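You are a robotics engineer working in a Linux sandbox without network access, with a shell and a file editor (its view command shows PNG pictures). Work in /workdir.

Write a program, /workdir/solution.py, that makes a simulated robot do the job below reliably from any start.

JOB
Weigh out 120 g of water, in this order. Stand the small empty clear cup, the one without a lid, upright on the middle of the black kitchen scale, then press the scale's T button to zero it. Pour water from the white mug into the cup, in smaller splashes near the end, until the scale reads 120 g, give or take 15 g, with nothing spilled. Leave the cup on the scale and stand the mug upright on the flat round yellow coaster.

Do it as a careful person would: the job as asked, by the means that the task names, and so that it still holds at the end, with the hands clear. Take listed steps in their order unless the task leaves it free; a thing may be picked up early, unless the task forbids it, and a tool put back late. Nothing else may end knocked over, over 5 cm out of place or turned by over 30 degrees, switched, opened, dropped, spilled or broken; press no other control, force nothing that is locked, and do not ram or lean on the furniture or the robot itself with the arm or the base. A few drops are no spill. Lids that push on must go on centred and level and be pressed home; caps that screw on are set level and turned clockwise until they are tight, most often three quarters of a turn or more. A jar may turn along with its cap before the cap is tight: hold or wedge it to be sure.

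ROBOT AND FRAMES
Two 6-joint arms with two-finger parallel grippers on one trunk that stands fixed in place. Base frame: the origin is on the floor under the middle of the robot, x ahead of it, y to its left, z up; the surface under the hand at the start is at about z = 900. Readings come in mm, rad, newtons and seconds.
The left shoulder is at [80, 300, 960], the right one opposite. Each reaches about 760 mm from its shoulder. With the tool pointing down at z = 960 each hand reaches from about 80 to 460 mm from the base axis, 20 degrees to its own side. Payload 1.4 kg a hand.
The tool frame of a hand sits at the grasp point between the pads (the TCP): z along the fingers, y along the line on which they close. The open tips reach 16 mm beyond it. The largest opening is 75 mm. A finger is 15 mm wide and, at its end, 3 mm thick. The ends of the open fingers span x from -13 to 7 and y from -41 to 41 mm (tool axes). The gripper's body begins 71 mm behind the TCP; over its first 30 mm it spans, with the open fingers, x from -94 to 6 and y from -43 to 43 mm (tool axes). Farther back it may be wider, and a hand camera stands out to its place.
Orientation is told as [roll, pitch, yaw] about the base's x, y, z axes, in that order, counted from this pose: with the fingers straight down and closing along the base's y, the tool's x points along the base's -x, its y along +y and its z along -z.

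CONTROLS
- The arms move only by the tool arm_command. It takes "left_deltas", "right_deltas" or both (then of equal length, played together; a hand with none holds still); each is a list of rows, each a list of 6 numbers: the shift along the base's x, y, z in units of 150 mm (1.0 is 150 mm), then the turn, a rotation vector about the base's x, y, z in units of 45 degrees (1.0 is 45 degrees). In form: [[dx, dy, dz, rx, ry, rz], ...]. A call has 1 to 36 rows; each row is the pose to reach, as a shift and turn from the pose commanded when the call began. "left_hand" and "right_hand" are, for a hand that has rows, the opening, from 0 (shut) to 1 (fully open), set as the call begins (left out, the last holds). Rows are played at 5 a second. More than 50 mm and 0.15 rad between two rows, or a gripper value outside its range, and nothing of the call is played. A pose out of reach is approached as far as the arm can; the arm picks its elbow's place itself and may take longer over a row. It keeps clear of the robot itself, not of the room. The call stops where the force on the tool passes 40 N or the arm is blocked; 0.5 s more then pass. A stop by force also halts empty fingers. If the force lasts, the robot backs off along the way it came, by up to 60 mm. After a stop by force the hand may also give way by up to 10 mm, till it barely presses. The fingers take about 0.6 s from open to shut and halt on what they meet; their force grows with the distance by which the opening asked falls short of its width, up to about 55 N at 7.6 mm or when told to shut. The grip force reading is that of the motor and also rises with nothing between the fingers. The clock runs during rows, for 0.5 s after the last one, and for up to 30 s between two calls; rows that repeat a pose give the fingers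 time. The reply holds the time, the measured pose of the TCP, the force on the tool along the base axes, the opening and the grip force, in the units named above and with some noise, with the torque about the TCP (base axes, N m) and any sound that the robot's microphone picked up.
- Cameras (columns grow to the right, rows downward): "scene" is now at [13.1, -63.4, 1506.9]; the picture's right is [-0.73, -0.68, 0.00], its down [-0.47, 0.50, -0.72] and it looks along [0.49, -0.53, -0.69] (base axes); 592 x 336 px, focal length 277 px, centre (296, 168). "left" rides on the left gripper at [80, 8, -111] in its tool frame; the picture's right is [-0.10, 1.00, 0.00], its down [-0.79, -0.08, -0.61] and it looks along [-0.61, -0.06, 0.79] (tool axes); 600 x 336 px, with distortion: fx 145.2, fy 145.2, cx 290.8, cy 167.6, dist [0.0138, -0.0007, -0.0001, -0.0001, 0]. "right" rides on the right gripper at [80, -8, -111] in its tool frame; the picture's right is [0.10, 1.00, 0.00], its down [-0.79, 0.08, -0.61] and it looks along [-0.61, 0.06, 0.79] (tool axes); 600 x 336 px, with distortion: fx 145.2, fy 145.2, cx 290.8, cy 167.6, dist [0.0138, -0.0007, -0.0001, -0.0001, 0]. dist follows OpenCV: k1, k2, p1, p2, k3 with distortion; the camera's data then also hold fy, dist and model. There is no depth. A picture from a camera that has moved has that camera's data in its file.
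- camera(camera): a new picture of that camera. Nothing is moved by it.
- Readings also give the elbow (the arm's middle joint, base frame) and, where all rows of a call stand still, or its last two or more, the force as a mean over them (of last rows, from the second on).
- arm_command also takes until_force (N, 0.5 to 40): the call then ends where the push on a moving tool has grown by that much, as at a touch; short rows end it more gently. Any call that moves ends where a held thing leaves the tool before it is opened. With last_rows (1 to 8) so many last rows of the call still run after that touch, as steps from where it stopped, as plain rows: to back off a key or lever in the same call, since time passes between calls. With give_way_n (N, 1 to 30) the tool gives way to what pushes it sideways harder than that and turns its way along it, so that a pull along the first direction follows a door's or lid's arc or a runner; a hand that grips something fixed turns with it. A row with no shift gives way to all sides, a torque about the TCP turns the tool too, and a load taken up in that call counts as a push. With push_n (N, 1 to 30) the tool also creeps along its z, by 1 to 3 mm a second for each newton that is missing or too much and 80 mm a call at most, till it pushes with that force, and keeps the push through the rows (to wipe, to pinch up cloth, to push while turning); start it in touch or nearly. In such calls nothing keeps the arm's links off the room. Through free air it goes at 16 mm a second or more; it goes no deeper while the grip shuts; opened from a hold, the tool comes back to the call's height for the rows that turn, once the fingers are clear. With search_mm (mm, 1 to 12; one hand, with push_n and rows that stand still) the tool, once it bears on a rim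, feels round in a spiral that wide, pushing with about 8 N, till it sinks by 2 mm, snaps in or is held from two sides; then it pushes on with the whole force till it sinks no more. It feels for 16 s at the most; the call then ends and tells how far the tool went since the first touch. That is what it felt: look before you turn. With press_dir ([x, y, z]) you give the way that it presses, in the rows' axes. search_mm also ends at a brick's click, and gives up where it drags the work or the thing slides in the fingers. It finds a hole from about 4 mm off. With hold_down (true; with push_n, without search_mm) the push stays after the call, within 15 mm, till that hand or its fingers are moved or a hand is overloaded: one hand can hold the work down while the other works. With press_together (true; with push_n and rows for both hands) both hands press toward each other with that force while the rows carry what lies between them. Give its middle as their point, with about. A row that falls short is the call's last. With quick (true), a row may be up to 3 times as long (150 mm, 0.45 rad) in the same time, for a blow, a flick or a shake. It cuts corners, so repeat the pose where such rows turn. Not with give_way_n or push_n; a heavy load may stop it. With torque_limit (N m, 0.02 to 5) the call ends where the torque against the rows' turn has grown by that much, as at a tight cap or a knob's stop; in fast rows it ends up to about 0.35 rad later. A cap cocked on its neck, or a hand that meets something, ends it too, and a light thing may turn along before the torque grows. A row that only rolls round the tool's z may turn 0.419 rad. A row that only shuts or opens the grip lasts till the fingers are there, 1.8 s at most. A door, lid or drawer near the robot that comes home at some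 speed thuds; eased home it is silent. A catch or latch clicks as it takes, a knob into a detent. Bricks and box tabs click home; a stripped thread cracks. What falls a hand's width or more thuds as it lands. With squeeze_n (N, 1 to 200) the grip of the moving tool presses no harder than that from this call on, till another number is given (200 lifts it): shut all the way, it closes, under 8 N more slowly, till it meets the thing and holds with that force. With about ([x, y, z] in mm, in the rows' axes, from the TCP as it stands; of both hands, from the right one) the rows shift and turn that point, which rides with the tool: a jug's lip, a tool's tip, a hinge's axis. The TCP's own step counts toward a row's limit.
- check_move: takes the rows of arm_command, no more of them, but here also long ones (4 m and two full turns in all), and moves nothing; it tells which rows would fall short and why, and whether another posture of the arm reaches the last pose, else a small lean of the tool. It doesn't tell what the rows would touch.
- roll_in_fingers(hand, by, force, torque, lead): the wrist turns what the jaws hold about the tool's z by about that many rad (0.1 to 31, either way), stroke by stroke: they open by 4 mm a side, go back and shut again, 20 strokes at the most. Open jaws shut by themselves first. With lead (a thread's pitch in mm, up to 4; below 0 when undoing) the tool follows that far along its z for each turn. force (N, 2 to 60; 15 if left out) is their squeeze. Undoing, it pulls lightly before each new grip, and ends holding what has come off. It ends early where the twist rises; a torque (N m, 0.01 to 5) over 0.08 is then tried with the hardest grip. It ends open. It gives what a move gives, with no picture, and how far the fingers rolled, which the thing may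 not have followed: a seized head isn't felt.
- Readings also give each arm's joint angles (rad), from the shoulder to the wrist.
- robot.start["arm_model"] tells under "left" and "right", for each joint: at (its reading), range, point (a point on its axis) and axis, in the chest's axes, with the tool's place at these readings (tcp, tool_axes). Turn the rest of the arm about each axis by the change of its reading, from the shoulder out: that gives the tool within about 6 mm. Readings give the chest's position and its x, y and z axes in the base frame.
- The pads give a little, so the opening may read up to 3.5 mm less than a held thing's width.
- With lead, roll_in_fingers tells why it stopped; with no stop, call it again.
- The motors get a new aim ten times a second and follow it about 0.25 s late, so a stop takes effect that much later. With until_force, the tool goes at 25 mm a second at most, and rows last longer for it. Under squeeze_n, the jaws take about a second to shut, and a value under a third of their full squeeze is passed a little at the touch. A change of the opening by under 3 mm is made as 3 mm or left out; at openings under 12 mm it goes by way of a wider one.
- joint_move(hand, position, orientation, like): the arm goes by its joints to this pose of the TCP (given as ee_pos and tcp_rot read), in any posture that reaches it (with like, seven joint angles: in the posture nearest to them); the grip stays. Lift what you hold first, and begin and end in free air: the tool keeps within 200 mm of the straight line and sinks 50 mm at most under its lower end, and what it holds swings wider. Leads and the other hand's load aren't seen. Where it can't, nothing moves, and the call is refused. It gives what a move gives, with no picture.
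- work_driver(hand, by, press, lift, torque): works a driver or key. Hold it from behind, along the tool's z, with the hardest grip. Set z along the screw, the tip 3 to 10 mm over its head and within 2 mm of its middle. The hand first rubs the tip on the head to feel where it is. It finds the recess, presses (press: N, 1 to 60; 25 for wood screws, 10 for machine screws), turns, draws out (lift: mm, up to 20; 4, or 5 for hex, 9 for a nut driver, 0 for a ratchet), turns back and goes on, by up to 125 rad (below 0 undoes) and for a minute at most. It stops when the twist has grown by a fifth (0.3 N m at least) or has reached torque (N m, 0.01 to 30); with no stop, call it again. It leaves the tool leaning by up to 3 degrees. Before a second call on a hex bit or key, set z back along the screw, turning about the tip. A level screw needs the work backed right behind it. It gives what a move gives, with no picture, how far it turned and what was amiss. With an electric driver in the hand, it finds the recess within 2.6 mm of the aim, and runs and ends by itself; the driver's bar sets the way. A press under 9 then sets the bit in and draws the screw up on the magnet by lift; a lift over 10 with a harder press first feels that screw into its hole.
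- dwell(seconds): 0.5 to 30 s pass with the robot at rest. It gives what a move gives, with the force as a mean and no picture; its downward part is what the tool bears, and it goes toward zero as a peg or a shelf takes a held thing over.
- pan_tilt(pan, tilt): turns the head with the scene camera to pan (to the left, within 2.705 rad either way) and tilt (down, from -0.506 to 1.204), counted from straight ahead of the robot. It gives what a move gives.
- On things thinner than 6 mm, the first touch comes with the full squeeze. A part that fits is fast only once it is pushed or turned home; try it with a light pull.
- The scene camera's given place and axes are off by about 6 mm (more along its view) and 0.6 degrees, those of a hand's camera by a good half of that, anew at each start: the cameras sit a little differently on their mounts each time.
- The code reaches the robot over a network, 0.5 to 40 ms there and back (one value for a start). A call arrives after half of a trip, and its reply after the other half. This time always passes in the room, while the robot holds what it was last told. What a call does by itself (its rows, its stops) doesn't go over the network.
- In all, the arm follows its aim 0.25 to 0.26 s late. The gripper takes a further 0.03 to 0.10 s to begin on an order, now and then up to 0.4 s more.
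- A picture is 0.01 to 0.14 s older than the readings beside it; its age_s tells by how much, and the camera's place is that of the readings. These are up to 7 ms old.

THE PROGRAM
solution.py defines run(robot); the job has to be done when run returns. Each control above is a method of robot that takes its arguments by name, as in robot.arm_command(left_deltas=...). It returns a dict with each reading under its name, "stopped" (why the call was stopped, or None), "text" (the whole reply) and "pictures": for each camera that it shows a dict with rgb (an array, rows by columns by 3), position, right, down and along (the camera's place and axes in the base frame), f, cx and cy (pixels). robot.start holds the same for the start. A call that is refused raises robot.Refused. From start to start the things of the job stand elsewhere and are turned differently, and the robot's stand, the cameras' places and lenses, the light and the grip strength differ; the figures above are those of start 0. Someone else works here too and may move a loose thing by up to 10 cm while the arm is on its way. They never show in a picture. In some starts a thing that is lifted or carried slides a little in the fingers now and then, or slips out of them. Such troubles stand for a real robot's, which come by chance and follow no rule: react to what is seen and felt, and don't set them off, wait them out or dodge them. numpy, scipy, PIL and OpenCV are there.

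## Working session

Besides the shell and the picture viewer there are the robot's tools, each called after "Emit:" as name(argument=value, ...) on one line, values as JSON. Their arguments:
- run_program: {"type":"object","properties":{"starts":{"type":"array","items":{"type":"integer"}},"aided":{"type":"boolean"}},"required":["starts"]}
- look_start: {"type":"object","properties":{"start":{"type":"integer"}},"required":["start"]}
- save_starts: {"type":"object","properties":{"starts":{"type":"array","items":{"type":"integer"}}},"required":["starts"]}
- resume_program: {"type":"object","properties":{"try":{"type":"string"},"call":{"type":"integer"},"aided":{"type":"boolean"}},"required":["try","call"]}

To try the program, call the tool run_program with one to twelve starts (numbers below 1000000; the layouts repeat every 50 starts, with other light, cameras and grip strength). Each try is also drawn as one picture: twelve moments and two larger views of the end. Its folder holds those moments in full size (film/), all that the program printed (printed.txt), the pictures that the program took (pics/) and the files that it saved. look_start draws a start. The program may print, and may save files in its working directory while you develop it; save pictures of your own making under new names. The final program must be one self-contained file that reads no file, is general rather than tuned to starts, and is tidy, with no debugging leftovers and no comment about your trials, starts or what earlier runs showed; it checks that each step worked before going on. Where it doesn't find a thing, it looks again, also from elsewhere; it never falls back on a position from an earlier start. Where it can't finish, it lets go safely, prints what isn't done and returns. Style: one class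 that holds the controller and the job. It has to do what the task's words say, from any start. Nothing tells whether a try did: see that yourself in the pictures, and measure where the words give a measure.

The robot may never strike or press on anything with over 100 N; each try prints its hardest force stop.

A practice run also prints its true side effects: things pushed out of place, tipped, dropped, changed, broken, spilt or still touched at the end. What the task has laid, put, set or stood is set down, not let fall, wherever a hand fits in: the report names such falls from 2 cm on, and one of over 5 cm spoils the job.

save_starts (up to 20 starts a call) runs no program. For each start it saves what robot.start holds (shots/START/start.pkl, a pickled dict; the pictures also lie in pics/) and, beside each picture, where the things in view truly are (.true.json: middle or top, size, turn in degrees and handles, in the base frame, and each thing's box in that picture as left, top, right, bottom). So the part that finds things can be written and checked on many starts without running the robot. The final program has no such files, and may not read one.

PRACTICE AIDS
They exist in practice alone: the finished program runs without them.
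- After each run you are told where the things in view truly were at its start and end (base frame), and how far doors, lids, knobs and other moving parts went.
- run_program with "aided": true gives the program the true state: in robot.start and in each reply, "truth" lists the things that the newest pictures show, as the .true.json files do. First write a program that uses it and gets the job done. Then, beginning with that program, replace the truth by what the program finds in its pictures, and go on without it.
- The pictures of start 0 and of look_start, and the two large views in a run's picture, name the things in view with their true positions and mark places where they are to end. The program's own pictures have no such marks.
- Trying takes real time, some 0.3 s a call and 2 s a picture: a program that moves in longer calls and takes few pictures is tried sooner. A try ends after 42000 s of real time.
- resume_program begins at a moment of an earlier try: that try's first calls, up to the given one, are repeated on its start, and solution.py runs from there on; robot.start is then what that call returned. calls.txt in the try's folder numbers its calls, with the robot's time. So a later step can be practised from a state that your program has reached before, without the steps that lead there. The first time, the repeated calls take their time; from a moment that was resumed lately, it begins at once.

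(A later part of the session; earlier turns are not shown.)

```bash
cd /workdir; cat > dev/summ.py <<'E'
import json,pickle,glob,numpy as np
for s in range(50):
    d=pickle.load(open(f'shots/{s}/start.pkl','rb'))
    th={}
    for c in ['scene','left','right']:
        for t in json.load(open(f'shots/{s}/pics/000_{c}.true.json'))['things']: th[t['name']]=t
    g=lambda n:(np.int32(th[n].get('centre',th[n].get('top'))).tolist(),th[n].get('yaw')) if n in th else None
    print(s,np.int32(d['left_ee_pos']),np.int32(d['right_ee_pos']),d['chest position'][2],'cup',g('rinsing cup'),'pan',g('kitchen scale pan'),'mug',g('plastic mug'),'co',g('round coaster'),th.get('rinsing cup',{}).get('size'),th.get('plastic mug',{}).get('size'),d['pictures']['scene']['f'],d['pictures']['left']['f'])
print(pickle.load(open(f'shots/1/start.pkl','rb'))['text'])
print(pickle.load(open(f'shots/3/start.pkl','rb'))['text'])
E
python3 dev/summ.py
cat > dev/mont.py <<'E'
import sys,cv2,numpy as np
out=sys.argv[1]; cols=int(sys.argv[2]); sc=float(sys.argv[3]); fs=sys.argv[4:]
ims=[]
for f in fs:
    im=cv2.imread(f); im=cv2.resize(im,(int(600*sc),int(336*sc)),interpolation=cv2.INTER_CUBIC if sc>1 else cv2.INTER_AREA)
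    cv2.putText(im,f[-34:],(3,12),0,0.4,(0,255,255),1); ims.append(im)
while len(ims)%cols: ims.append(ims[0]*0)
cv2.imwrite(out,np.vstack([np.hstack(ims[i:i+cols]) for i in range(0,len(ims),cols)]))
E
python3 dev/mont.py /tmp/m.png 3 1 shots/{1,2,3,4,5,6,7,8,9,10,12,17}/pics/000_scene.png
```

```text
0 [ 303  302 1033] [ 238 -461 1033] 960.0 cup ([610, -288, 943], -47.0) pan ([486, -359, 918], -135.0) mug ([228, -580, 955], 116.0) co ([420, -556, 902], 34.0) [72.0, 70.0, 85.0] [121.0, 82.0, 110.0] 277.1 145.2
1 [306 300 885] [ 307 -300  884] 960.1 cup ([589, 331, 943], -111.0) pan ([548, 90, 918], -90.0) mug ([446, -132, 955], 41.0) co ([638, -146, 902], -133.0) [72.0, 70.0, 85.0] [121.0, 82.0, 110.0] 277.0 145.2
2 [393 300 890] [ 396 -300  884] 960.0 cup ([646, 271, 943], -24.0) pan ([598, 90, 918], -90.0) mug ([484, -116, 955], -1.0) co ([713, -181, 902], 98.0) [72.0, 70.0, 85.0] [121.0, 82.0, 110.0] 277.6 145.2
3 [281 580 889] [ 398 -302  884] 959.9 cup ([545, 312, 943], 146.0) pan ([598, 140, 918], -90.0) mug ([497, -68, 955], 143.0) co ([662, -107, 902], -28.0) [72.0, 70.0, 85.0] [121.0, 82.0, 110.0] 225.3 145.2
4 [306 302 884] [ 307 -300  884] 960.1 cup ([536, 277, 943], 95.0) pan ([548, 90, 918], -90.0) mug ([474, -205, 955], 173.0) co ([644, -86, 902], -80.0) [72.0, 70.0, 85.0] [121.0, 82.0, 110.0] 217.7 145.2
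5 [396 299 887] [ 397 -303  884] 960.0 cup ([596, 258, 943], 20.0) pan ([598, 90, 918], -90.0) mug ([621, -213, 955], 2.0) co ([614, -81, 902], -69.0) [72.0, 70.0, 85.0] [121.0, 82.0, 110.0] 241.2 145.2
6 [307 299 885] [ 307 -300  884] 960.0 cup ([466, 280, 943], 167.0) pan ([548, 90, 918], -90.0) mug ([442, -175, 955], -150.0) co ([647, -152, 902], -27.0) [72.0, 70.0, 85.0] [121.0, 82.0, 110.0] 236.4 145.2
7 [279 577 886] [ 305 -302  883] 959.9 cup ([501, 336, 943], 90.0) pan ([548, 140, 918], -90.0) mug ([459, -191, 955], -97.0) co ([616, -120, 902], 146.0) [72.0, 70.0, 85.0] [121.0, 82.0, 110.0] 232.1 145.2
8 [306 299 884] [ 307 -300  884] 960.0 cup ([466, 279, 943], 168.0) pan ([548, 90, 918], -90.0) mug ([476, -203, 955], 73.0) co ([652, -178, 902], -76.0) [72.0, 70.0, 85.0] [121.0, 82.0, 110.0] 204.1 145.2
9 [306 299 886] [ 307 -300  884] 959.9 cup ([561, 281, 943], -50.0) pan ([548, 90, 918], -90.0) mug ([539, -245, 955], -48.0) co ([533, -93, 902], -79.0) [72.0, 70.0, 85.0] [121.0, 82.0, 110.0] 251.3 145.2
10 [306 302 884] [ 306 -299  884] 959.9 cup ([563, 183, 943], 50.0) pan ([548, -10, 918], -90.0) mug ([520, -303, 955], -94.0) co ([672, -267, 902], -96.0) [72.0, 70.0, 85.0] [121.0, 82.0, 110.0] 225.5 145.2
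11 [305 300 885] [ 308 -300  884] 960.0 cup ([442, 285, 943], -143.0) pan ([548, 90, 918], -90.0) mug ([547, -216, 955], -18.0) co ([582, -73, 902], -1.0) [72.0, 70.0, 85.0] [121.0, 82.0, 110.0] 223.2 145.2
12 [269 584 887] [ 306 -299  884] 960.2 cup ([478, 409, 943], 91.0) pan ([548, 90, 918], -90.0) mug ([438, -84, 955], 90.0) co ([617, -150, 902], -19.0) [72.0, 70.0, 85.0] [121.0, 82.0, 110.0] 220.3 145.2
13 [297 564 887] [ 307 -298  884] 960.1 cup ([524, 333, 943], 131.0) pan ([548, 90, 918], -90.0) mug ([496, -194, 955], 177.0) co ([652, -180, 902], 127.0) [72.0, 70.0, 85.0] [121.0, 82.0, 110.0] 215.4 145.2
14 [265 587 887] [ 308 -300  885] 960.1 cup ([483, 402, 943], -144.0) pan ([548, 90, 918], -90.0) mug ([478, -77, 955], -155.0) co ([645, -87, 902], -10.0) [72.0, 70.0, 85.0] [121.0, 82.0, 110.0] 223.5 145.2
15 [298 563 887] [ 308 -300  884] 959.9 cup ([521, 360, 943], -74.0) pan ([548, 40, 918], -90.0) mug ([462, -171, 955], 140.0) co ([643, -166, 902], 167.0) [72.0, 70.0, 85.0] [121.0, 82.0, 110.0] 260.7 145.2
16 [306 302 884] [ 307 -300  884] 960.1 cup ([476, 295, 943], -107.0) pan ([548, -10, 918], -90.0) mug ([454, -217, 955], 176.0) co ([649, -262, 902], 82.0) [72.0, 70.0, 85.0] [121.0, 82.0, 110.0] 231.9 145.2
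17 [307 302 885] [ 306 -301  884] 960.2 cup ([508, 234, 943], -55.0) pan ([598, -60, 918], -90.0) mug ([513, -229, 955], -77.0) co ([699, -320, 902], 58.0) [72.0, 70.0, 85.0] [121.0, 82.0, 110.0] 201.0 145.2
18 [305 300 884] [ 306 -300  884] 959.9 cup ([531, 268, 943], 178.0) pan ([548, 90, 918], -90.0) mug ([480, -187, 955], 9.0) co ([636, -109, 902], -2.0) [72.0, 70.0, 85.0] [121.0, 82.0, 110.0] 211.4 145.2
19 [259 596 887] [ 397 -303  885] 960.0 cup ([534, 458, 943], 137.0) pan ([598, 140, 918], -90.0) mug ([529, -63, 955], 61.0) co ([716, -102, 902], -103.0) [72.0, 70.0, 85.0] [121.0, 82.0, 110.0] 229.8 145.2
20 [303 300 885] [ 307 -300  884] 960.0 cup ([593, 339, 943], -14.0) pan ([548, 90, 918], -90.0) mug ([511, -214, 955], -32.0) co ([668, -149, 902], 72.0) [72.0, 70.0, 85.0] [121.0, 82.0, 110.0] 201.1 145.2
21 [278 578 889] [ 399 -299  885] 959.9 cup ([628, 389, 943], -98.0) pan ([598, 90, 918], -90.0) mug ([482, -87, 955], -97.0) co ([720, -110, 902], 87.0) [72.0, 70.0, 85.0] [121.0, 82.0, 110.0] 216.0 145.2
22 [306 301 885] [ 308 -299  885] 960.1 cup ([475, 190, 943], 129.0) pan ([548, -10, 918], -90.0) mug ([511, -289, 955], -179.0) co ([663, -226, 902], 4.0) [72.0, 70.0, 85.0] [121.0, 82.0, 110.0] 275.7 145.2
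23 [305 301 885] [ 306 -302  884] 960.0 cup ([583, 193, 943], -51.0) pan ([548, -10, 918], -90.0) mug ([456, -206, 955], 49.0) co ([639, -257, 902], -74.0) [72.0, 70.0, 85.0] [121.0, 82.0, 110.0] 274.7 145.2
24 [301 300 891] [ 305 -300  884] 960.0 cup ([536, 229, 943], -88.0) pan ([548, 90, 918], -90.0) mug ([528, -162, 955], 78.0) co ([664, -170, 902], 89.0) [72.0, 70.0, 85.0] [121.0, 82.0, 110.0] 212.8 145.2
25 [272 453 885] [ 292 -377  884] 960.2 cup ([478, 257, 943], 135.0) pan ([498, -60, 918], -90.0) mug ([431, -258, 955], 149.0) co ([623, -286, 902], 97.0) [72.0, 70.0, 85.0] [121.0, 82.0, 110.0] 261.0 145.2
26 [397 301 885] [ 305 -300  884] 959.9 cup ([498, 196, 943], 70.0) pan ([598, -60, 918], -90.0) mug ([508, -250, 955], -139.0) co ([701, -310, 902], -92.0) [72.0, 70.0, 85.0] [121.0, 82.0, 110.0] 227.3 145.2
27 [305 300 885] [ 308 -301  884] 960.0 cup ([493, 283, 943], 166.0) pan ([548, 90, 918], -90.0) mug ([498, -232, 955], -82.0) co ([658, -163, 902], 22.0) [72.0, 70.0, 85.0] [121.0, 82.0, 110.0] 264.3 145.2
28 [400 299 887] [ 398 -301  884] 960.1 cup ([619, 257, 943], 124.0) pan ([598, 90, 918], -90.0) mug ([499, -131, 955], 124.0) co ([699, -105, 902], -74.0) [72.0, 70.0, 85.0] [121.0, 82.0, 110.0] 267.2 145.2
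29 [306 300 884] [ 395 -299  884] 960.0 cup ([523, 321, 943], 21.0) pan ([648, 90, 918], -90.0) mug ([586, -213, 955], -42.0) co ([750, -111, 902], 6.0) [72.0, 70.0, 85.0] [121.0, 82.0, 110.0] 222.8 145.2
30 [304 299 886] [ 306 -300  884] 960.0 cup ([591, 304, 943], -5.0) pan ([548, 90, 918], -90.0) mug ([538, -222, 955], 81.0) co ([575, -79, 902], -93.0) [72.0, 70.0, 85.0] [121.0, 82.0, 110.0] 251.6 145.2
31 [307 301 882] [ 307 -300  884] 960.1 cup ([466, 316, 943], -169.0) pan ([548, 90, 918], -90.0) mug ([539, -188, 955], 68.0) co ([678, -178, 902], 8.0) [72.0, 70.0, 85.0] [121.0, 82.0, 110.0] 245.5 145.2
32 [396 299 885] [ 307 -300  884] 959.8 cup ([555, 271, 943], -168.0) pan ([648, 90, 918], -90.0) mug ([546, -231, 955], -173.0) co ([695, -92, 902], -99.0) [72.0, 70.0, 85.0] [121.0, 82.0, 110.0] 242.0 145.2
33 [290 376 885] [ 306 -302  884] 960.1 cup ([429, 250, 943], 50.0) pan ([548, -10, 918], -90.0) mug ([458, -291, 955], -100.0) co ([645, -243, 902], -161.0) [72.0, 70.0, 85.0] [121.0, 82.0, 110.0] 202.5 145.2
34 [306 297 885] [ 306 -300  884] 959.9 cup ([498, 213, 943], 110.0) pan ([598, -60, 918], -90.0) mug ([501, -326, 955], -18.0) co ([686, -295, 902], 112.0) [72.0, 70.0, 85.0] [121.0, 82.0, 110.0] 214.6 145.2
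35 [306 302 886] [ 307 -300  884] 960.2 cup ([590, 197, 943], -19.0) pan ([548, 40, 918], -90.0) mug ([510, -303, 955], -40.0) co ([678, -179, 902], 179.0) [72.0, 70.0, 85.0] [121.0, 82.0, 110.0] 226.0 145.2
36 [301 300 889] [ 305 -300  884] 960.1 cup ([572, 293, 943], 129.0) pan ([548, 140, 918], -90.0) mug ([451, -157, 955], 97.0) co ([590, -77, 902], -142.0) [72.0, 70.0, 85.0] [121.0, 82.0, 110.0] 210.2 145.2
37 [307 300 885] [ 303 -299  884] 960.1 cup ([504, 286, 943], -30.0) pan ([548, 140, 918], -90.0) mug ([443, -43, 955], -143.0) co ([642, -35, 902], 175.0) [72.0, 70.0, 85.0] [121.0, 82.0, 110.0] 252.6 145.2
38 [269 583 886] [ 307 -300  884] 959.8 cup ([562, 412, 943], 176.0) pan ([548, 90, 918], -90.0) mug ([528, -94, 955], 94.0) co ([661, -77, 902], 101.0) [72.0, 70.0, 85.0] [121.0, 82.0, 110.0] 236.3 145.2
39 [306 300 885] [ 307 -300  884] 960.0 cup ([492, 278, 943], -101.0) pan ([598, 40, 918], -90.0) mug ([534, -272, 955], 3.0) co ([551, -129, 902], 4.0) [72.0, 70.0, 85.0] [121.0, 82.0, 110.0] 261.5 145.2
40 [397 299 885] [ 397 -302  884] 960.1 cup ([595, 242, 943], 96.0) pan ([648, 90, 918], -90.0) mug ([584, -87, 955], -113.0) co ([777, -185, 902], -101.0) [72.0, 70.0, 85.0] [121.0, 82.0, 110.0] 208.5 145.2
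41 [287 571 891] [ 400 -297  888] 960.0 cup ([576, 384, 943], 163.0) pan ([598, 90, 918], -90.0) mug ([504, -150, 955], 130.0) co ([721, -148, 902], 34.0) [72.0, 70.0, 85.0] [121.0, 82.0, 110.0] 216.5 145.2
42 [398 300 885] [ 398 -300  884] 960.0 cup ([629, 184, 943], 126.0) pan ([748, -10, 918], -90.0) mug ([662, -161, 955], -170.0) co ([823, -255, 902], -60.0) [72.0, 70.0, 85.0] [121.0, 82.0, 110.0] 217.0 145.2
43 [398 303 867] [ 396 -301  884] 960.0 cup ([529, 272, 943], -1.0) pan ([648, -10, 918], -90.0) mug ([573, -228, 955], -110.0) co ([749, -202, 902], -60.0) [72.0, 70.0, 85.0] [121.0, 82.0, 110.0] 275.2 145.2
44 [280 576 886] [ 305 -299  884] 960.0 cup ([505, 342, 943], 64.0) pan ([548, 140, 918], -90.0) mug ([471, -164, 955], 155.0) co ([663, -130, 902], -100.0) [72.0, 70.0, 85.0] [121.0, 82.0, 110.0] 273.0 145.2
45 [308 299 884] [ 306 -298  884] 960.1 cup ([517, 246, 943], -171.0) pan ([548, -10, 918], -90.0) mug ([469, -302, 955], 19.0) co ([673, -247, 902], -159.0) [72.0, 70.0, 85.0] [121.0, 82.0, 110.0] 215.3 145.2
46 [296 566 886] [ 395 -300  885] 960.0 cup ([570, 330, 943], 31.0) pan ([598, 90, 918], -90.0) mug ([529, -205, 955], 162.0) co ([692, -82, 902], 82.0) [72.0, 70.0, 85.0] [121.0, 82.0, 110.0] 237.1 145.2
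47 [305 300 885] [ 302 -299  885] 959.8 cup ([579, 292, 943], -43.0) pan ([548, 90, 918], -90.0) mug ([483, -240, 955], 0.0) co ([656, -168, 902], -70.0) [72.0, 70.0, 85.0] [121.0, 82.0, 110.0] 228.3 145.2
48 [305 300 885] [ 303 -298  884] 960.1 cup ([505, 210, 943], 110.0) pan ([548, 40, 918], -90.0) mug ([455, -212, 955], 55.0) co ([652, -143, 902], -6.0) [72.0, 70.0, 85.0] [121.0, 82.0, 110.0] 244.8 145.2
49 [281 576 886] [ 305 -300  884] 959.9 cup ([467, 301, 943], -74.0) pan ([548, 140, 918], -90.0) mug ([472, -194, 955], -35.0) co ([630, -62, 902], -18.0) [72.0, 70.0, 85.0] [121.0, 82.0, 110.0] 243.2 145.2
time_s: 0.0
left_ee_pos: [306.9, 300.4, 885.3]
left_tcp_rot: [-0.007, -0.007, 0.0]
left_ft_force: [0.1, 1.0, 0.0]
left_moment: [-0.01, 0.04, 0.0]
left_finger_gap: 75.0
left_finger_force: 0.0
left_joint angles: [-0.005, 0.136, 0.0, 2.063, 0.935, 1.564, -0.005]
left_elbow: [116.1, 300.0, 1222.1]
right_ee_pos: [307.1, -300.2, 884.7]
right_tcp_rot: [0.007, -0.009, 0.0]
right_ft_force: [0.3, -0.4, -0.6]
right_moment: [0.0, 0.01, 0.0]
right_finger_gap: 75.0
right_finger_force: 0.1
right_joint angles: [-0.005, 0.136, 0.0, 2.065, 0.93, 1.564, -0.003]
right_elbow: [115.8, -300.0, 1222.0]
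chest position: [-0.0, 0.0, 960.1]
chest axes: [[1.0, 0.0, 0.0], [0.0, 1.0, 0.0], [0.0, 0.0, 1.0]]
head pan, tilt: [-0.005, 0.894]
time_s: 0.0
left_ee_pos: [281.0, 580.2, 889.1]
left_tcp_rot: [0.017, -0.003, 0.002]
left_ft_force: [-0.4, 0.5, 0.2]
left_moment: [0.02, 0.02, 0.0]
left_finger_gap: 74.9
left_finger_force: 0.2
left_joint angles: [-0.81, 0.468, 0.0, 1.609, 1.051, 1.581, -0.808]
left_elbow: [156.1, 401.0, 1196.2]
right_ee_pos: [398.7, -302.6, 884.9]
right_tcp_rot: [-0.005, -0.007, 0.0]
right_ft_force: [0.0, 0.7, 0.4]
right_moment: [-0.03, -0.01, 0.02]
right_finger_gap: 74.9
right_finger_force: 0.1
right_joint angles: [-0.005, 0.466, 0.0, 1.628, 1.04, 1.576, -0.005]
right_elbow: [198.7, -301.0, 1195.8]
chest position: [0.2, 0.0, 959.9]
chest axes: [[1.0, 0.0, 0.0], [0.0, 1.0, 0.0], [0.0, 0.0, 1.0]]
head pan, tilt: [0.08, 0.775]
```

View /tmp/m.png

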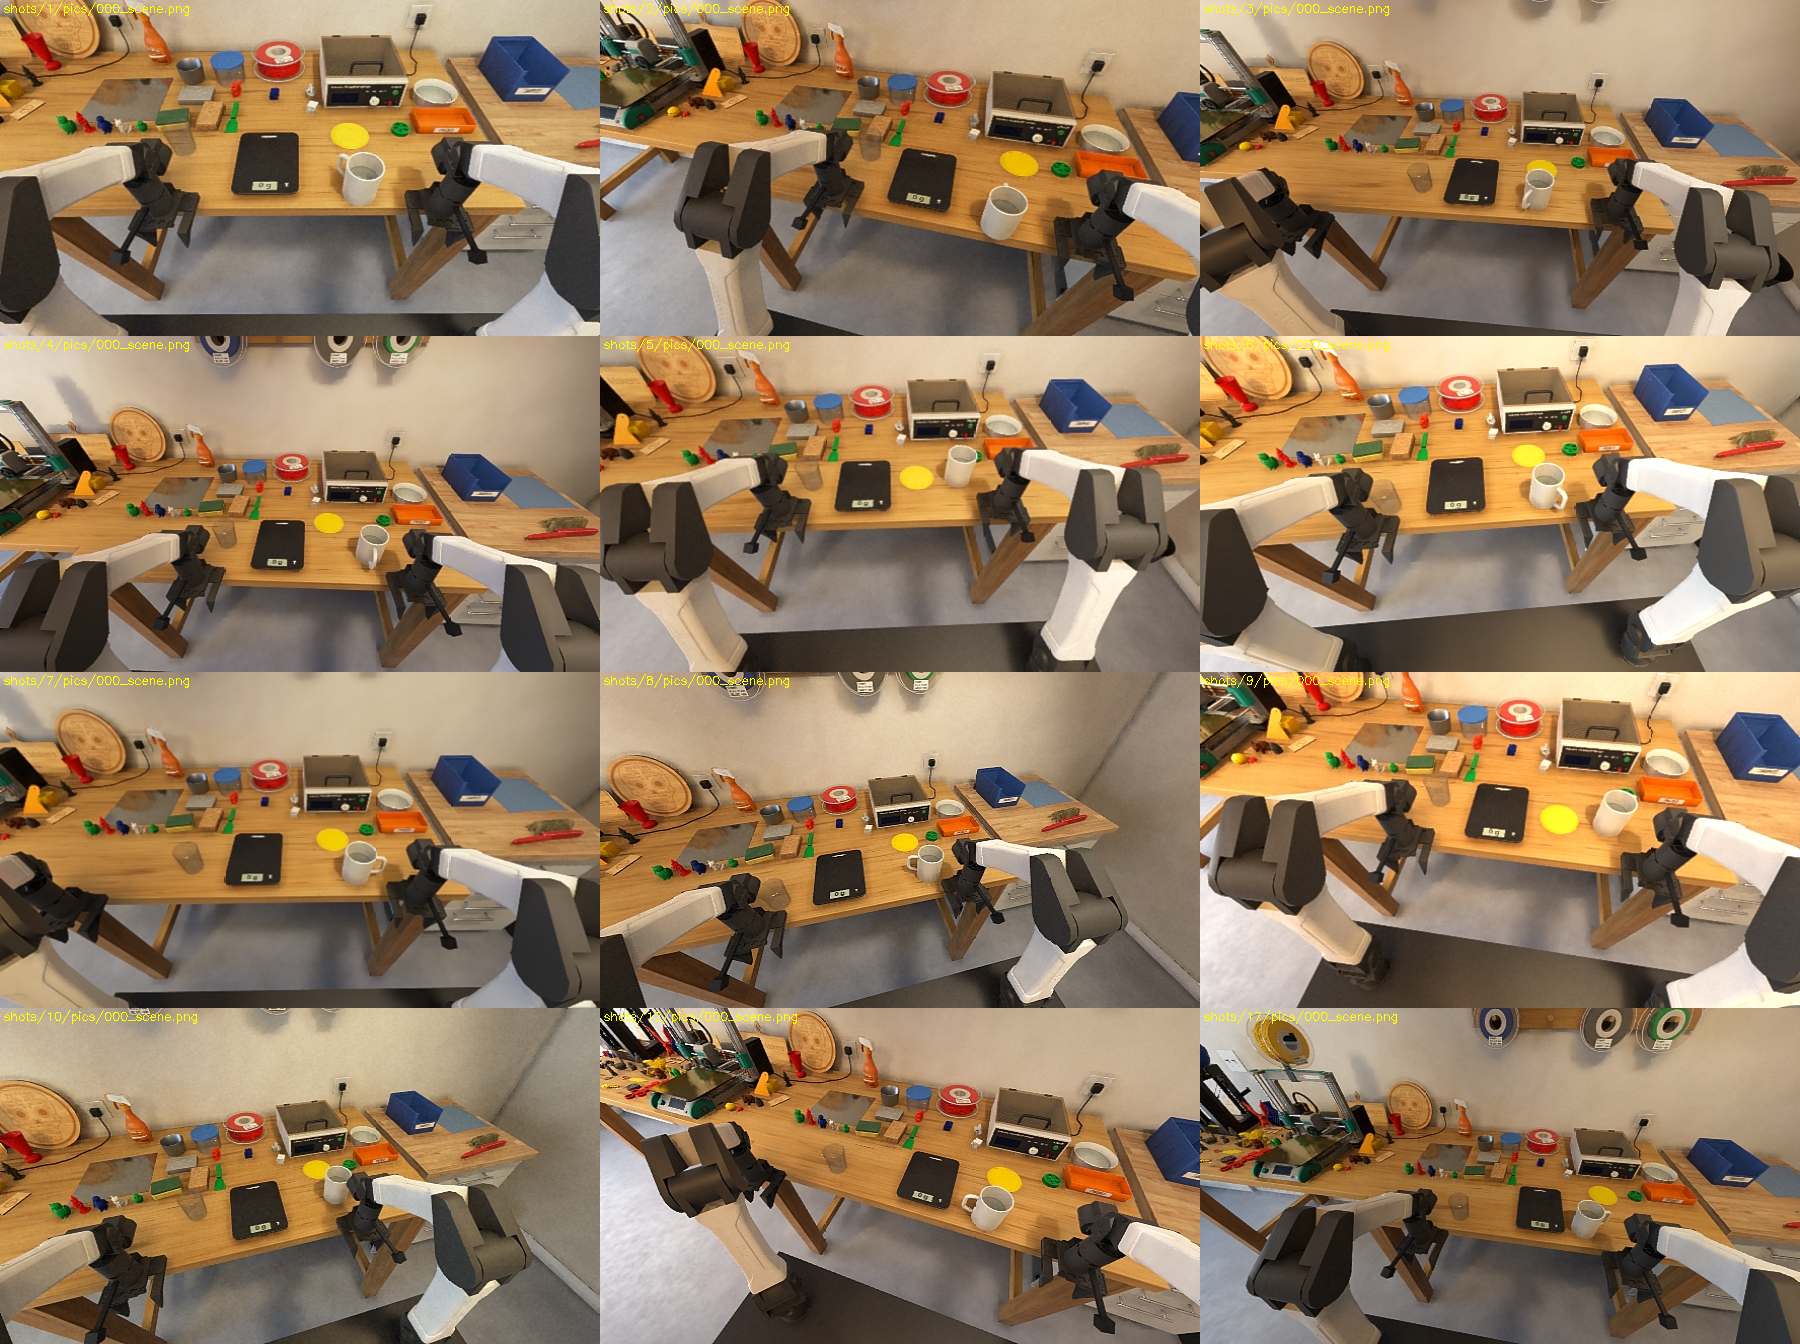

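```bash
cd /workdir; cat > dev/crop.py <<'E'
import sys,cv2,numpy as np
f=sys.argv[1]; x0,y0,x1,y1=map(int,sys.argv[2:6]); sc=float(sys.argv[6]); out=sys.argv[7] if len(sys.argv)>7 else '/tmp/c.png'
im=cv2.imread(f)[y0:y1,x0:x1]
cv2.imwrite(out,cv2.resize(im,None,fx=sc,fy=sc,interpolation=cv2.INTER_CUBIC))
E
python3 dev/crop.py shots/1/pics/000_scene.png 130 30 480 230 4.5; python3 dev/mont.py /tmp/m.png 2 1.3 shots/{1,3,43}/pics/000_{left,right}.png; cat shots/1/pics/000_scene.true.json; cat shots/1/pics/000_scene.json
```

```text
{"time_s": 0.0, "things": [{"name": "rinsing cup", "centre": [589.0, 331.0, 943.0], "size": [72.0, 70.0, 85.0], "yaw": -111.0, "tilt": 0, "foot_top_z": [900.0, 985.0], "box": [159, 119, 194, 157]}, {"name": "kitchen scale pan", "top": [548.0, 90.0, 918.0], "size": [146.0, 140.0], "yaw": -90.0}, {"name": "kitchen scale tare button", "centre": [444.0, 35.0, 919.0], "handles": [[444.0, 35.0, 921.0]], "moves": "slides", "axis": [0.0, 0.0, -1.0], "now": -0.0, "shut_open": [0.0, 2.0], "box": [280, 182, 287, 189]}, {"name": "plastic mug", "centre": [446.0, -132.0, 955.0], "size": [121.0, 82.0, 110.0], "yaw": 41.0, "tilt": 0, "foot_top_z": [900.0, 1010.0], "handles": [[487.0, -97.0, 963.0]], "box": [333, 152, 380, 206]}, {"name": "round coaster", "centre": [638.0, -146.0, 902.0], "size": [112.0, 112.0, 4.0], "yaw": -133.0, "tilt": 0, "foot_top_z": [900.0, 904.0], "box": [326, 123, 364, 150]}, {"name": "kitchen scale", "centre": [530.0, 90.0, 909.0], "size": [170.0, 220.0, 18.0], "yaw": -90.0, "tilt": 0, "foot_top_z": [900.0, 918.0], "box": [228, 132, 295, 195]}, {"name": "gear bearing", "centre": [660.0, -300.0, 907.0], "size": [54.0, 54.0, 15.0], "yaw": -90.0, "tilt": 0, "foot_top_z": [900.0, 915.0], "box": [385, 122, 405, 137]}, {"name": "sorting tray",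 "centre": [687.0, -430.0, 917.0], "size": [170.0, 85.0, 35.0], "yaw": -90.0, "tilt": 0, "foot_top_z": [900.0, 935.0], "box": [404, 107, 471, 134]}, {"name": "sponge", "centre": [700.0, 390.0, 916.0], "corners": [[737.0, 351.0, 903.0], [722.0, 439.0, 903.0], [663.0, 429.0, 903.0], [678.0, 341.0, 917.0]], "top_z": 932.0, "box": [153, 108, 189, 132]}, {"name": "chick figurine", "centre": [672.0, 480.0, 920.0], "size": [31.0, 38.0, 39.0], "yaw": -60.0, "tilt": 0, "foot_top_z": [900.0, 939.0], "box": [134, 120, 146, 133]}, {"name": "sanding block", "centre": [720.0, 280.0, 915.0], "size": [110.0, 62.0, 30.0], "yaw": -2.0, "tilt": 0, "foot_top_z": [900.0, 930.0], "box": [193, 101, 222, 131]}, {"name": "fox figurine", "centre": [667.0, 529.0, 925.0], "size": [35.0, 41.0, 50.0], "yaw": -100.0, "tilt": 0, "foot_top_z": [900.0, 950.0], "box": [113, 118, 132, 133]}, {"name": "plastic scraper", "centre": [725.0, 212.0, 906.0], "size": [42.0, 140.0, 12.0], "yaw": -90.0, "tilt": 0, "foot_top_z": [900.0, 912.0], "box": [220, 102, 236, 133]}]}{"position": [33.5, -0.4, 1496.0], "right": [-0.0058, -1.0, 0.0], "down": [-0.7793, 0.0045, -0.6266], "along": [0.6266, -0.0036, -0.7794], "f": 277.0, "cx": 296.0, "cy": 168.0, "age_s": 0.038}
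```

View /tmp/c.png

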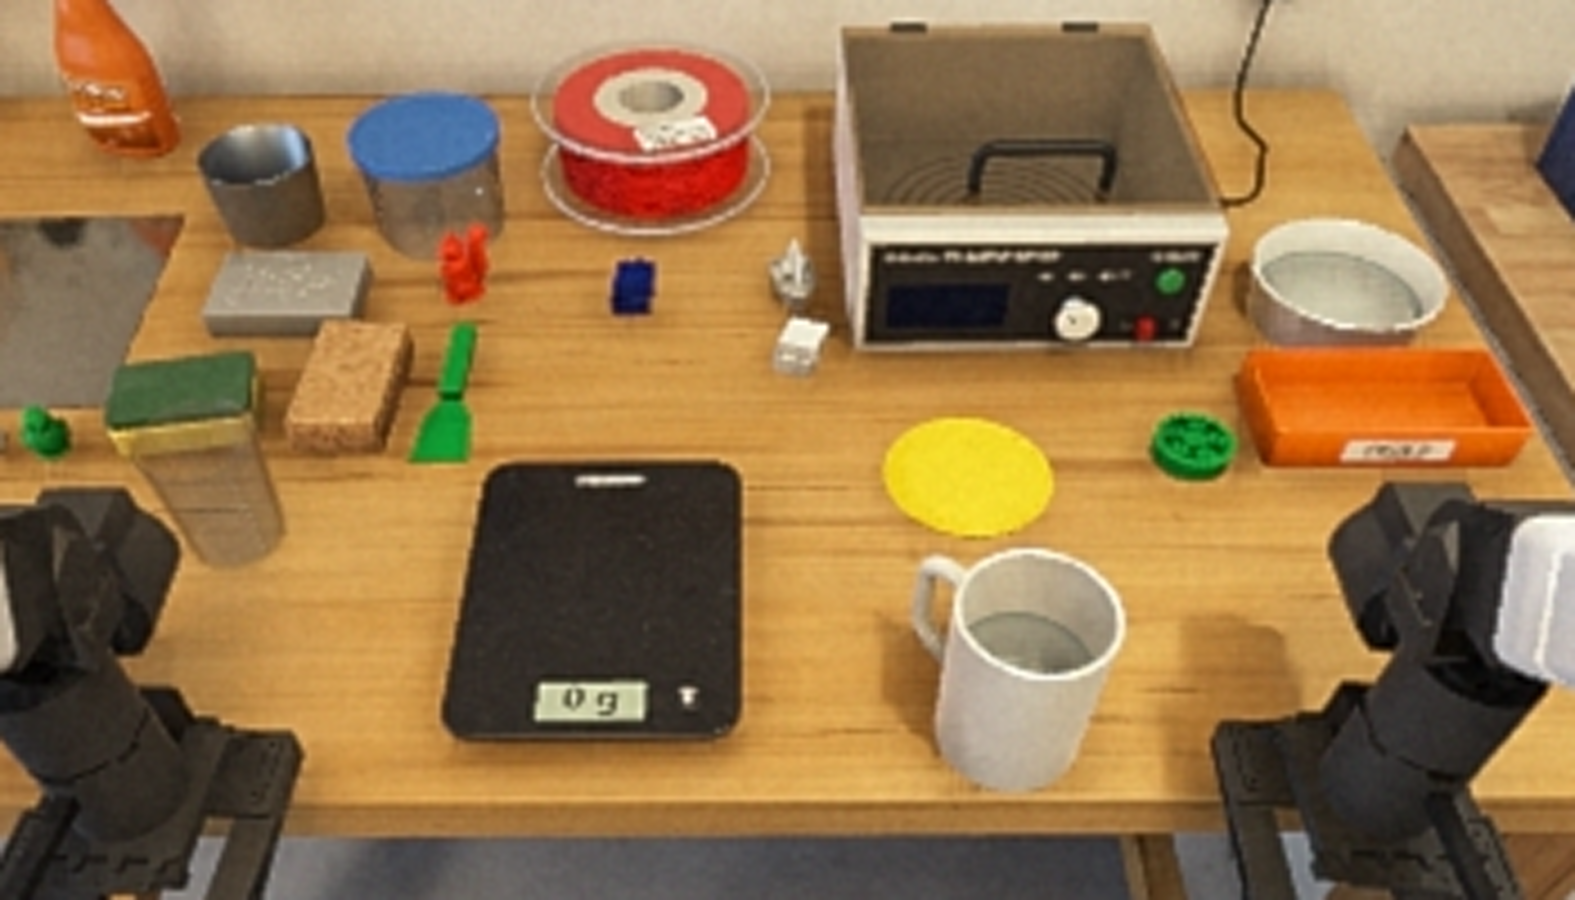

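View /tmp/m.png

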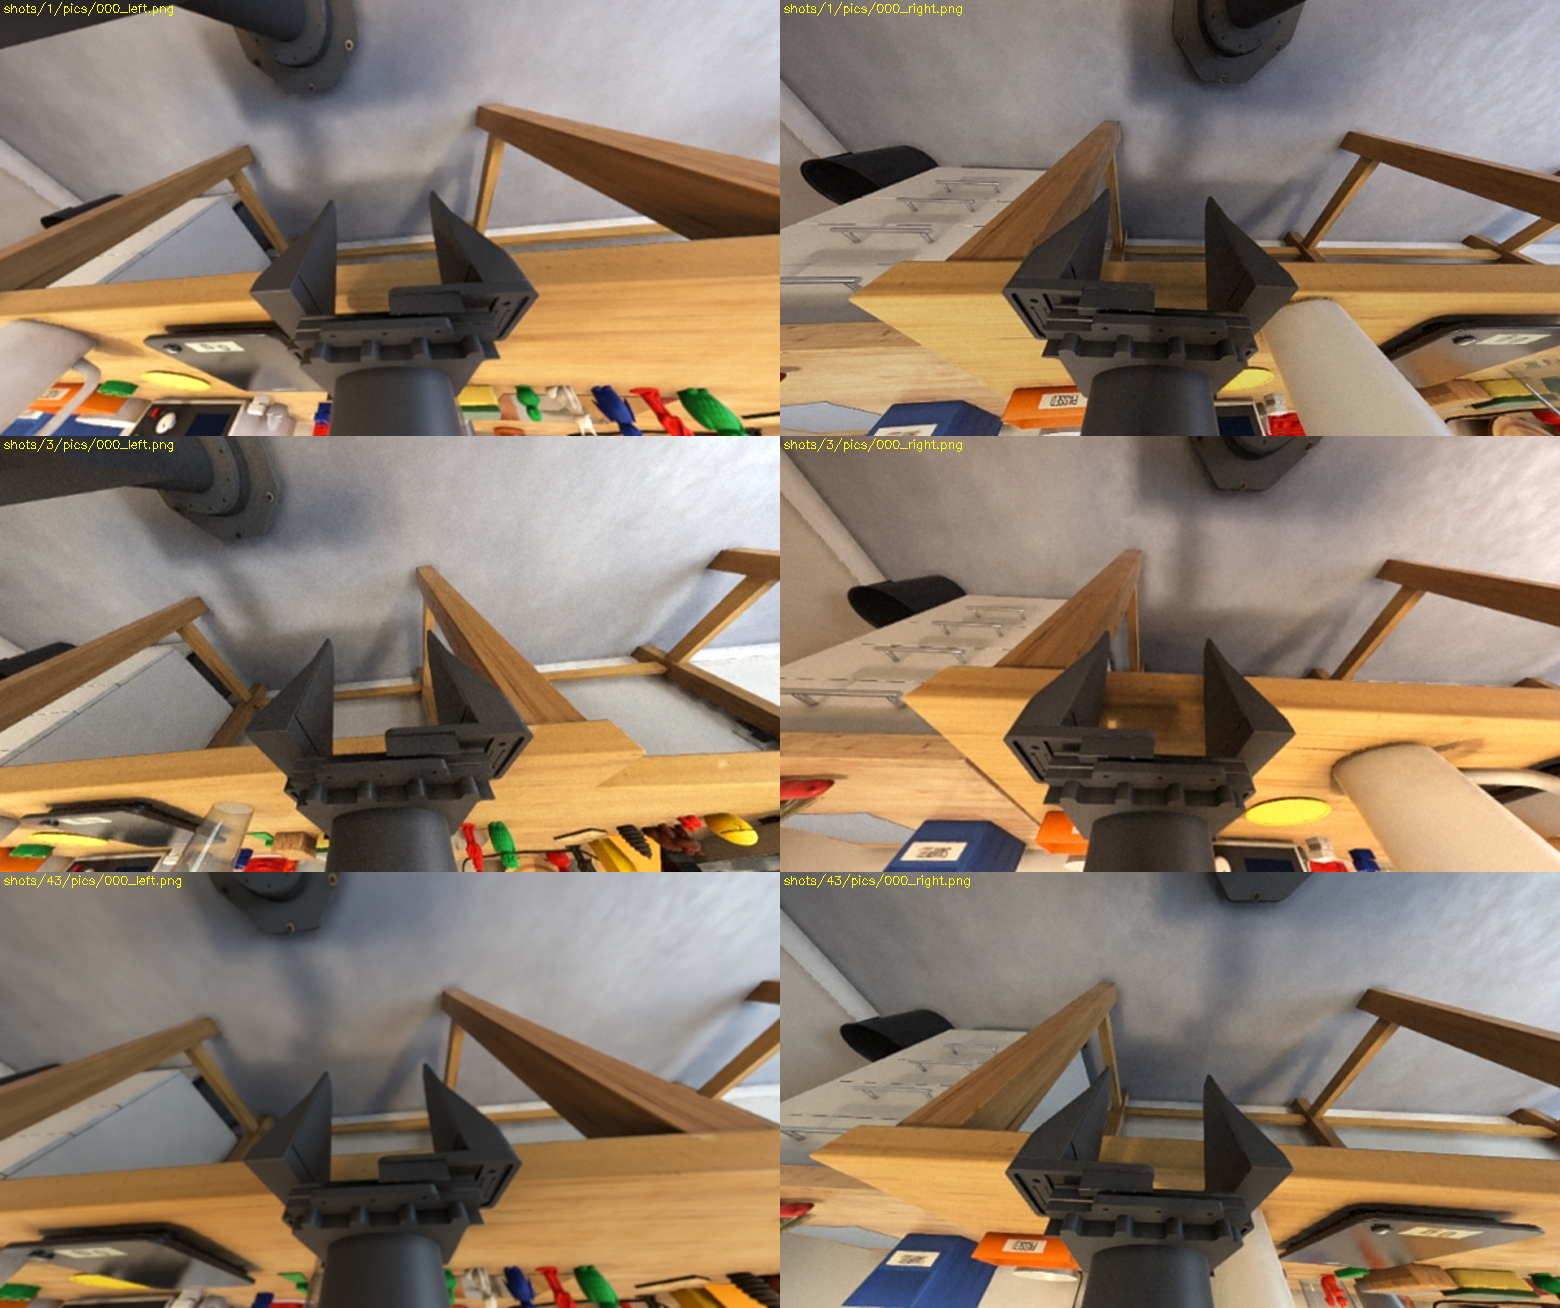

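```bash
cd /workdir; cat > dev/kin.py <<'E'
import numpy as np, pickle, json
from scipy.spatial.transform import Rotation as Rot
def rv(v): return Rot.from_rotvec(v).as_matrix()
DOWN=np.diag([-1.,1,-1])
def aim(az,pitch,roll=0):
    """az heading, pitch from vertical (deg)"""
    return rv([0,0,np.radians(az)])@rv([0,-np.radians(pitch),0])@DOWN@rv([0,0,np.radians(roll)])
class Arm:
    def __init__(s,m,chest=(0,0,960)):
        k=[0,1,3,4,5,6]
        s.at=np.array(m['at'])[k]; s.rng=np.array(m['range'])[k]; s.pt=np.array(m['point'])[k]+chest; s.ax=np.array(m['axis'])[k]
        s.ax/=np.linalg.norm(s.ax,axis=1)[:,None]
        s.tcp=np.array(m['tcp'])+chest; s.R=Rot.from_matrix(np.array(m['tool_axes']).T).as_matrix()
    def fk(s,q,full=False):
        R=np.eye(3); t=np.zeros(3); P=[];A=[]
        for i in range(6):
            P.append(R@s.pt[i]+t);A.append(R@s.ax[i])
            Ri=rv(s.ax[i]*(q[i]-s.at[i])); t=t+R@(s.pt[i]-Ri@s.pt[i]); R=R@Ri
        if full: return R@s.tcp+t,R@s.R,np.array(P),np.array(A)
        return R@s.tcp+t,R@s.R
    def ik(s,p,R,q=None):
        q=s.at.copy() if q is None else np.array(q,float)
        for it in range(80):
            p0,R0,P,A=s.fk(q,True)
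            e=np.r_[p-p0,200*Rot.from_matrix(R@R0.T).as_rotvec()]
            if np.linalg.norm(e)<0.3: break
            J=np.vstack([np.cross(A,p0-P).T,200*A.T])
            dq=np.linalg.solve(J.T@J+100*np.eye(6),J.T@e)
            dq*=min(1,0.4/abs(dq).max())
            q=np.clip(q+dq,s.rng[:,0],s.rng[:,1])
        return q,np.linalg.norm(e)
def load(s):
    d=pickle.load(open(f'/workdir/shots/{s}/start.pkl','rb'))
    th={}
    for c in ['left','right','scene']:
        for t in json.load(open(f'/workdir/shots/{s}/pics/000_{c}.true.json'))['things']: th[t['name']]=t
    return d,th
if __name__=='__main__':
    np.set_printoptions(precision=2,suppress=True)
    d,th=load(1)
    a=Arm(d['arm_model']['right'])
    print(d['arm_model']['right'])
    for z in (925,965,1050):
      for pitch in (0,20,30,45,60,70,80,90):
        ok=[r for r in range(100,820,10) if a.ik(np.array([60+r,-300,z]),aim(0,pitch))[1]<1]
        print(z,pitch,ok[0],ok[-1],a.ik(np.array([60+ok[0],-300,z]),aim(0,pitch))[0],a.ik(np.array([60+ok[-1],-300,z]),aim(0,pitch))[0])
    for pitch in (45,60,70):
      for r in (400,500,600):
        ok=[az for az in range(-180,180,10) if a.ik(np.array([60+r,-300,965]),aim(az,pitch))[1]<1]
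        print(pitch,r,ok[:1],ok[-1:])
E
python3 dev/kin.py
```

```text
{'at': [-0.00436, 0.13666, 0.0, 2.06542, 0.93078, 1.56347, -0.00384], 'range': [[-2.58309, 3.01942], [-1.53589, 2.05949], [0.0, 0.0], [0.03491, 3.05433], [-1.53589, 1.53589], [0.03491, 3.10669], [-2.05949, 2.05949]], 'point': [[60.0, -300.0, -40.9], [80.0, -300.1, 0.0], [80.0, -300.1, 0.0], [116.0, -300.2, 261.5], [349.2, -301.3, 165.3], [389.3, -301.5, 91.7], [350.1, -301.0, 56.0]], 'axis': [[0.0, 0.0, 1.0], [0.0044, 1.0, 0.0], [0.0, 0.0, 0.0], [0.0044, 1.0, 0.0], [0.0044, 1.0, 0.0], [-1.0, 0.0044, -0.0085], [0.0086, 0.0073, -0.9999]], 'slides': [False, False, False, False, False, False, False], 'tcp': [307.2, -300.1, -75.3], 'tool_axes': [[-1.0, 0.0006, -0.0085], [0.0005, 1.0, 0.0073], [0.0086, 0.0073, -0.9999]]}
925 0 100 430 [ 0.   -0.5   2.42  1.23  1.57  0.  ] [0.   0.89 0.77 1.48 1.57 0.  ]
925 20 100 530 [ 0.   -0.91  2.55  1.16  1.57  0.  ] [0.   1.03 0.49 1.26 1.57 0.  ]
925 30 100 580 [ 0.   -1.14  2.61  1.15  1.57  0.  ] [0.   1.15 0.31 1.16 1.57 0.  ]
925 45 100 640 [ 0.   -1.5   2.69  1.17  1.57  0.  ] [0.   1.07 0.58 0.71 1.57 0.  ]
925 60 170 700 [ 0.   -1.52  2.88  0.73  1.57  0.  ] [0.   1.16 0.57 0.36 1.57 0.  ]
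925 70 210 740 [ 0.   -1.5   3.03  0.39  1.57  0.  ] [0.   1.4  0.24 0.28 1.57 0.  ]
925 80 320 760 [ 0.   -0.31  3.05 -0.99  1.57  0.  ] [ 0.    1.37  0.45 -0.08  1.57 -0.  ]
925 90 410 770 [ 0.    0.31  2.79 -1.53  1.57 -0.  ] [ 0.    1.4   0.56 -0.39  1.57 -0.  ]
965 0 100 400 [ 0.   -0.51  2.26  1.39  1.57  0.  ] [0.   0.73 0.88 1.53 1.57 0.  ]
965 20 100 510 [ 0.   -0.87  2.38  1.28  1.57  0.  ] [0.   0.94 0.5  1.35 1.57 0.  ]
965 30 100 560 [ 0.   -1.06  2.44  1.24  1.57  0.  ] [0.   1.02 0.4  1.2  1.57 0.  ]
965 45 100 630 [ 0.   -1.37  2.53  1.2   1.57  0.  ] [0.   1.07 0.42 0.86 1.57 0.  ]
965 60 150 690 [ 0.   -1.5   2.7   0.89  1.57  0.  ] [0.   1.1  0.54 0.46 1.57 0.  ]
965 70 190 730 [ 0.   -1.53  2.86  0.59  1.57  0.  ] [0.   1.26 0.37 0.3  1.57 0.  ]
965 80 230 750 [ 0.   -1.47  3.03  0.19  1.57  0.  ] [ 0.    1.23  0.57 -0.06  1.57 -0.  ]
965 90 330 770 [ 0.   -0.31  3.05 -1.17  1.57 -0.  ] [ 0.    1.35  0.5  -0.28  1.57 -0.  ]Traceback (most recent call last):
  File "/workdir/dev/kin.py", line 46, in <module>
    print(z,pitch,ok[0],ok[-1],a.ik(np.array([60+ok[0],-300,z]),aim(0,pitch))[0],a.ik(np.array([60+ok[-1],-300,z]),aim(0,pitch))[0])
                  ~~^^^
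IndexError: list index out of range
```

```bash
cd /workdir; cat > dev/base.py <<'E'
import numpy as np, pickle, time, cv2
from scipy.spatial.transform import Rotation as Rot
np.set_printoptions(precision=2,suppress=True,linewidth=200)
def rv(v): return Rot.from_rotvec(v).as_matrix()
def lg(R): return Rot.from_matrix(R).as_rotvec()
DOWN=np.diag([-1.,1,-1])
def aim(az,pitch,roll=0):
    return rv([0,0,np.radians(az)])@rv([0,-np.radians(pitch),0])@DOWN@rv([0,0,np.radians(roll)])
def hd(az): return np.array([np.cos(np.radians(az)),np.sin(np.radians(az)),0])
Z=np.array([0,0,1.])
class B:
    def __init__(s,robot):
        s.r=robot; s.s=robot.start; s.truth={}; s.note(robot.start)
    def note(s,rep):
        for t in rep.get('truth') or []: s.truth[t['name']]=t
        if 'left_ee_pos' in rep: s.s=rep
        return rep
    def pose(s,h):
        return np.array(s.s[h+'_ee_pos']),Rot.from_euler('xyz',s.s[h+'_tcp_rot']).as_matrix()@DOWN
    def delta(s,h,dp,dr=(0,0,0),grip=None,step=30,ang=0.12,hold=0,**kw):
        dp=np.array(dp,float);dr=np.array(dr,float)
        n=int(max(1,np.ceil(np.linalg.norm(dp)/step),np.ceil(np.linalg.norm(dr)/ang)))
        n=min(n,36-hold)
        rows=[np.r_[dp/150,dr/(np.pi/4)]*min(1,(i+1)/n) for i in range(n+hold)]
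        kw[h+'_deltas']=[r.tolist() for r in rows]
        if grip is not None: kw[h+'_hand']=grip
        rep=s.note(s.r.arm_command(**kw))
        if rep['stopped']: print('STOP',rep['stopped'])
        return rep
    def go(s,h,p,R=None,**kw):
        p0,R0=s.pose(h)
        R=R0 if R is None else R
        rep=s.delta(h,np.array(p)-p0,lg(R@R0.T),**kw)
        p1,R1=s.pose(h)
        print('go',h,np.array(p),'err',p1-p,np.degrees(lg(R1@R.T)),'F',rep[h+'_ft_force'],'gap',rep[h+'_finger_gap'],'t',rep['time_s'])
        return rep
    def pic(s,c):
        return s.note(s.r.camera(camera=c))['pictures'][c]
    def az(s,h,p):
        return np.degrees(np.arctan2(p[1]-(300 if h=='left' else -300),p[0]-60))
E
cat dev/base.py - > solution.py <<'E'
def run(robot):
    b=B(robot)
    print(type(robot.start['truth']), dir(robot))
    for h in ('left','right'):
        p,R=b.pose(h); rep=b.go(h,[p[0],p[1],1020])
    print(rep['text']); print(rep.keys(), rep['pictures'].keys())
    rep=robot.camera(camera='scene'); print(rep['text'],rep.keys())
    rep=robot.pan_tilt(pan=0.0,tilt=0.9); print(rep['text'],rep.keys(),rep['pictures'].keys())
    cup=np.array(b.truth['rinsing cup']['centre']); 
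    a=b.az('left',cup)
    b.go('left',cup-120*hd(a)+110*Z,aim(a,30)); b.pic('left')
    b.go('left',cup-10*hd(a)+110*Z,aim(a,40)); b.pic('left')
    b.go('left',cup-70*hd(a)+60*Z,aim(a,50)); b.pic('left');b.pic('scene')
    b.go('left',cup-70*hd(a)+10*Z,aim(a,55)); b.pic('left')
    b.go('left',cup-120*hd(a)+90*Z,aim(a,40))
    t=np.array(b.truth['kitchen scale tare button']['centre']); a=b.az('left',t)
    b.go('left',t+90*Z,aim(a,30)); b.pic('left')
    b.go('left',t+40*Z,aim(a,30),grip=0); b.pic('left');b.pic('scene')
    b.go('left',t+[0,170,50],aim(-10,20,-90),grip=1); b.pic('left');b.pic('scene')
    b.go('left',t+[0,170,50],aim(-10,20,0),grip=1); b.pic('left');b.pic('scene')
    m=b.truth['plastic mug']; H=np.array(m['handles'][0]); a=m['yaw']-180
    b.go('right',H-90*hd(a)+70*Z,aim(a,45)); b.pic('right')
    b.go('right',H-50*hd(a)+10*Z,aim(a,60)); b.pic('right');b.pic('scene')
    b.go('right',H-70*hd(a+80)+10*Z,aim(a+80,60)); b.pic('right');b.pic('scene')
    rep=robot.check_move(right_deltas=[[3,0,0,0,0,0]]); print(rep)
    robot.pan_tilt(pan=1.1,tilt=0.75)
    robot.pan_tilt(pan=-1.1,tilt=0.75)
E
```

```text
(no output)
```

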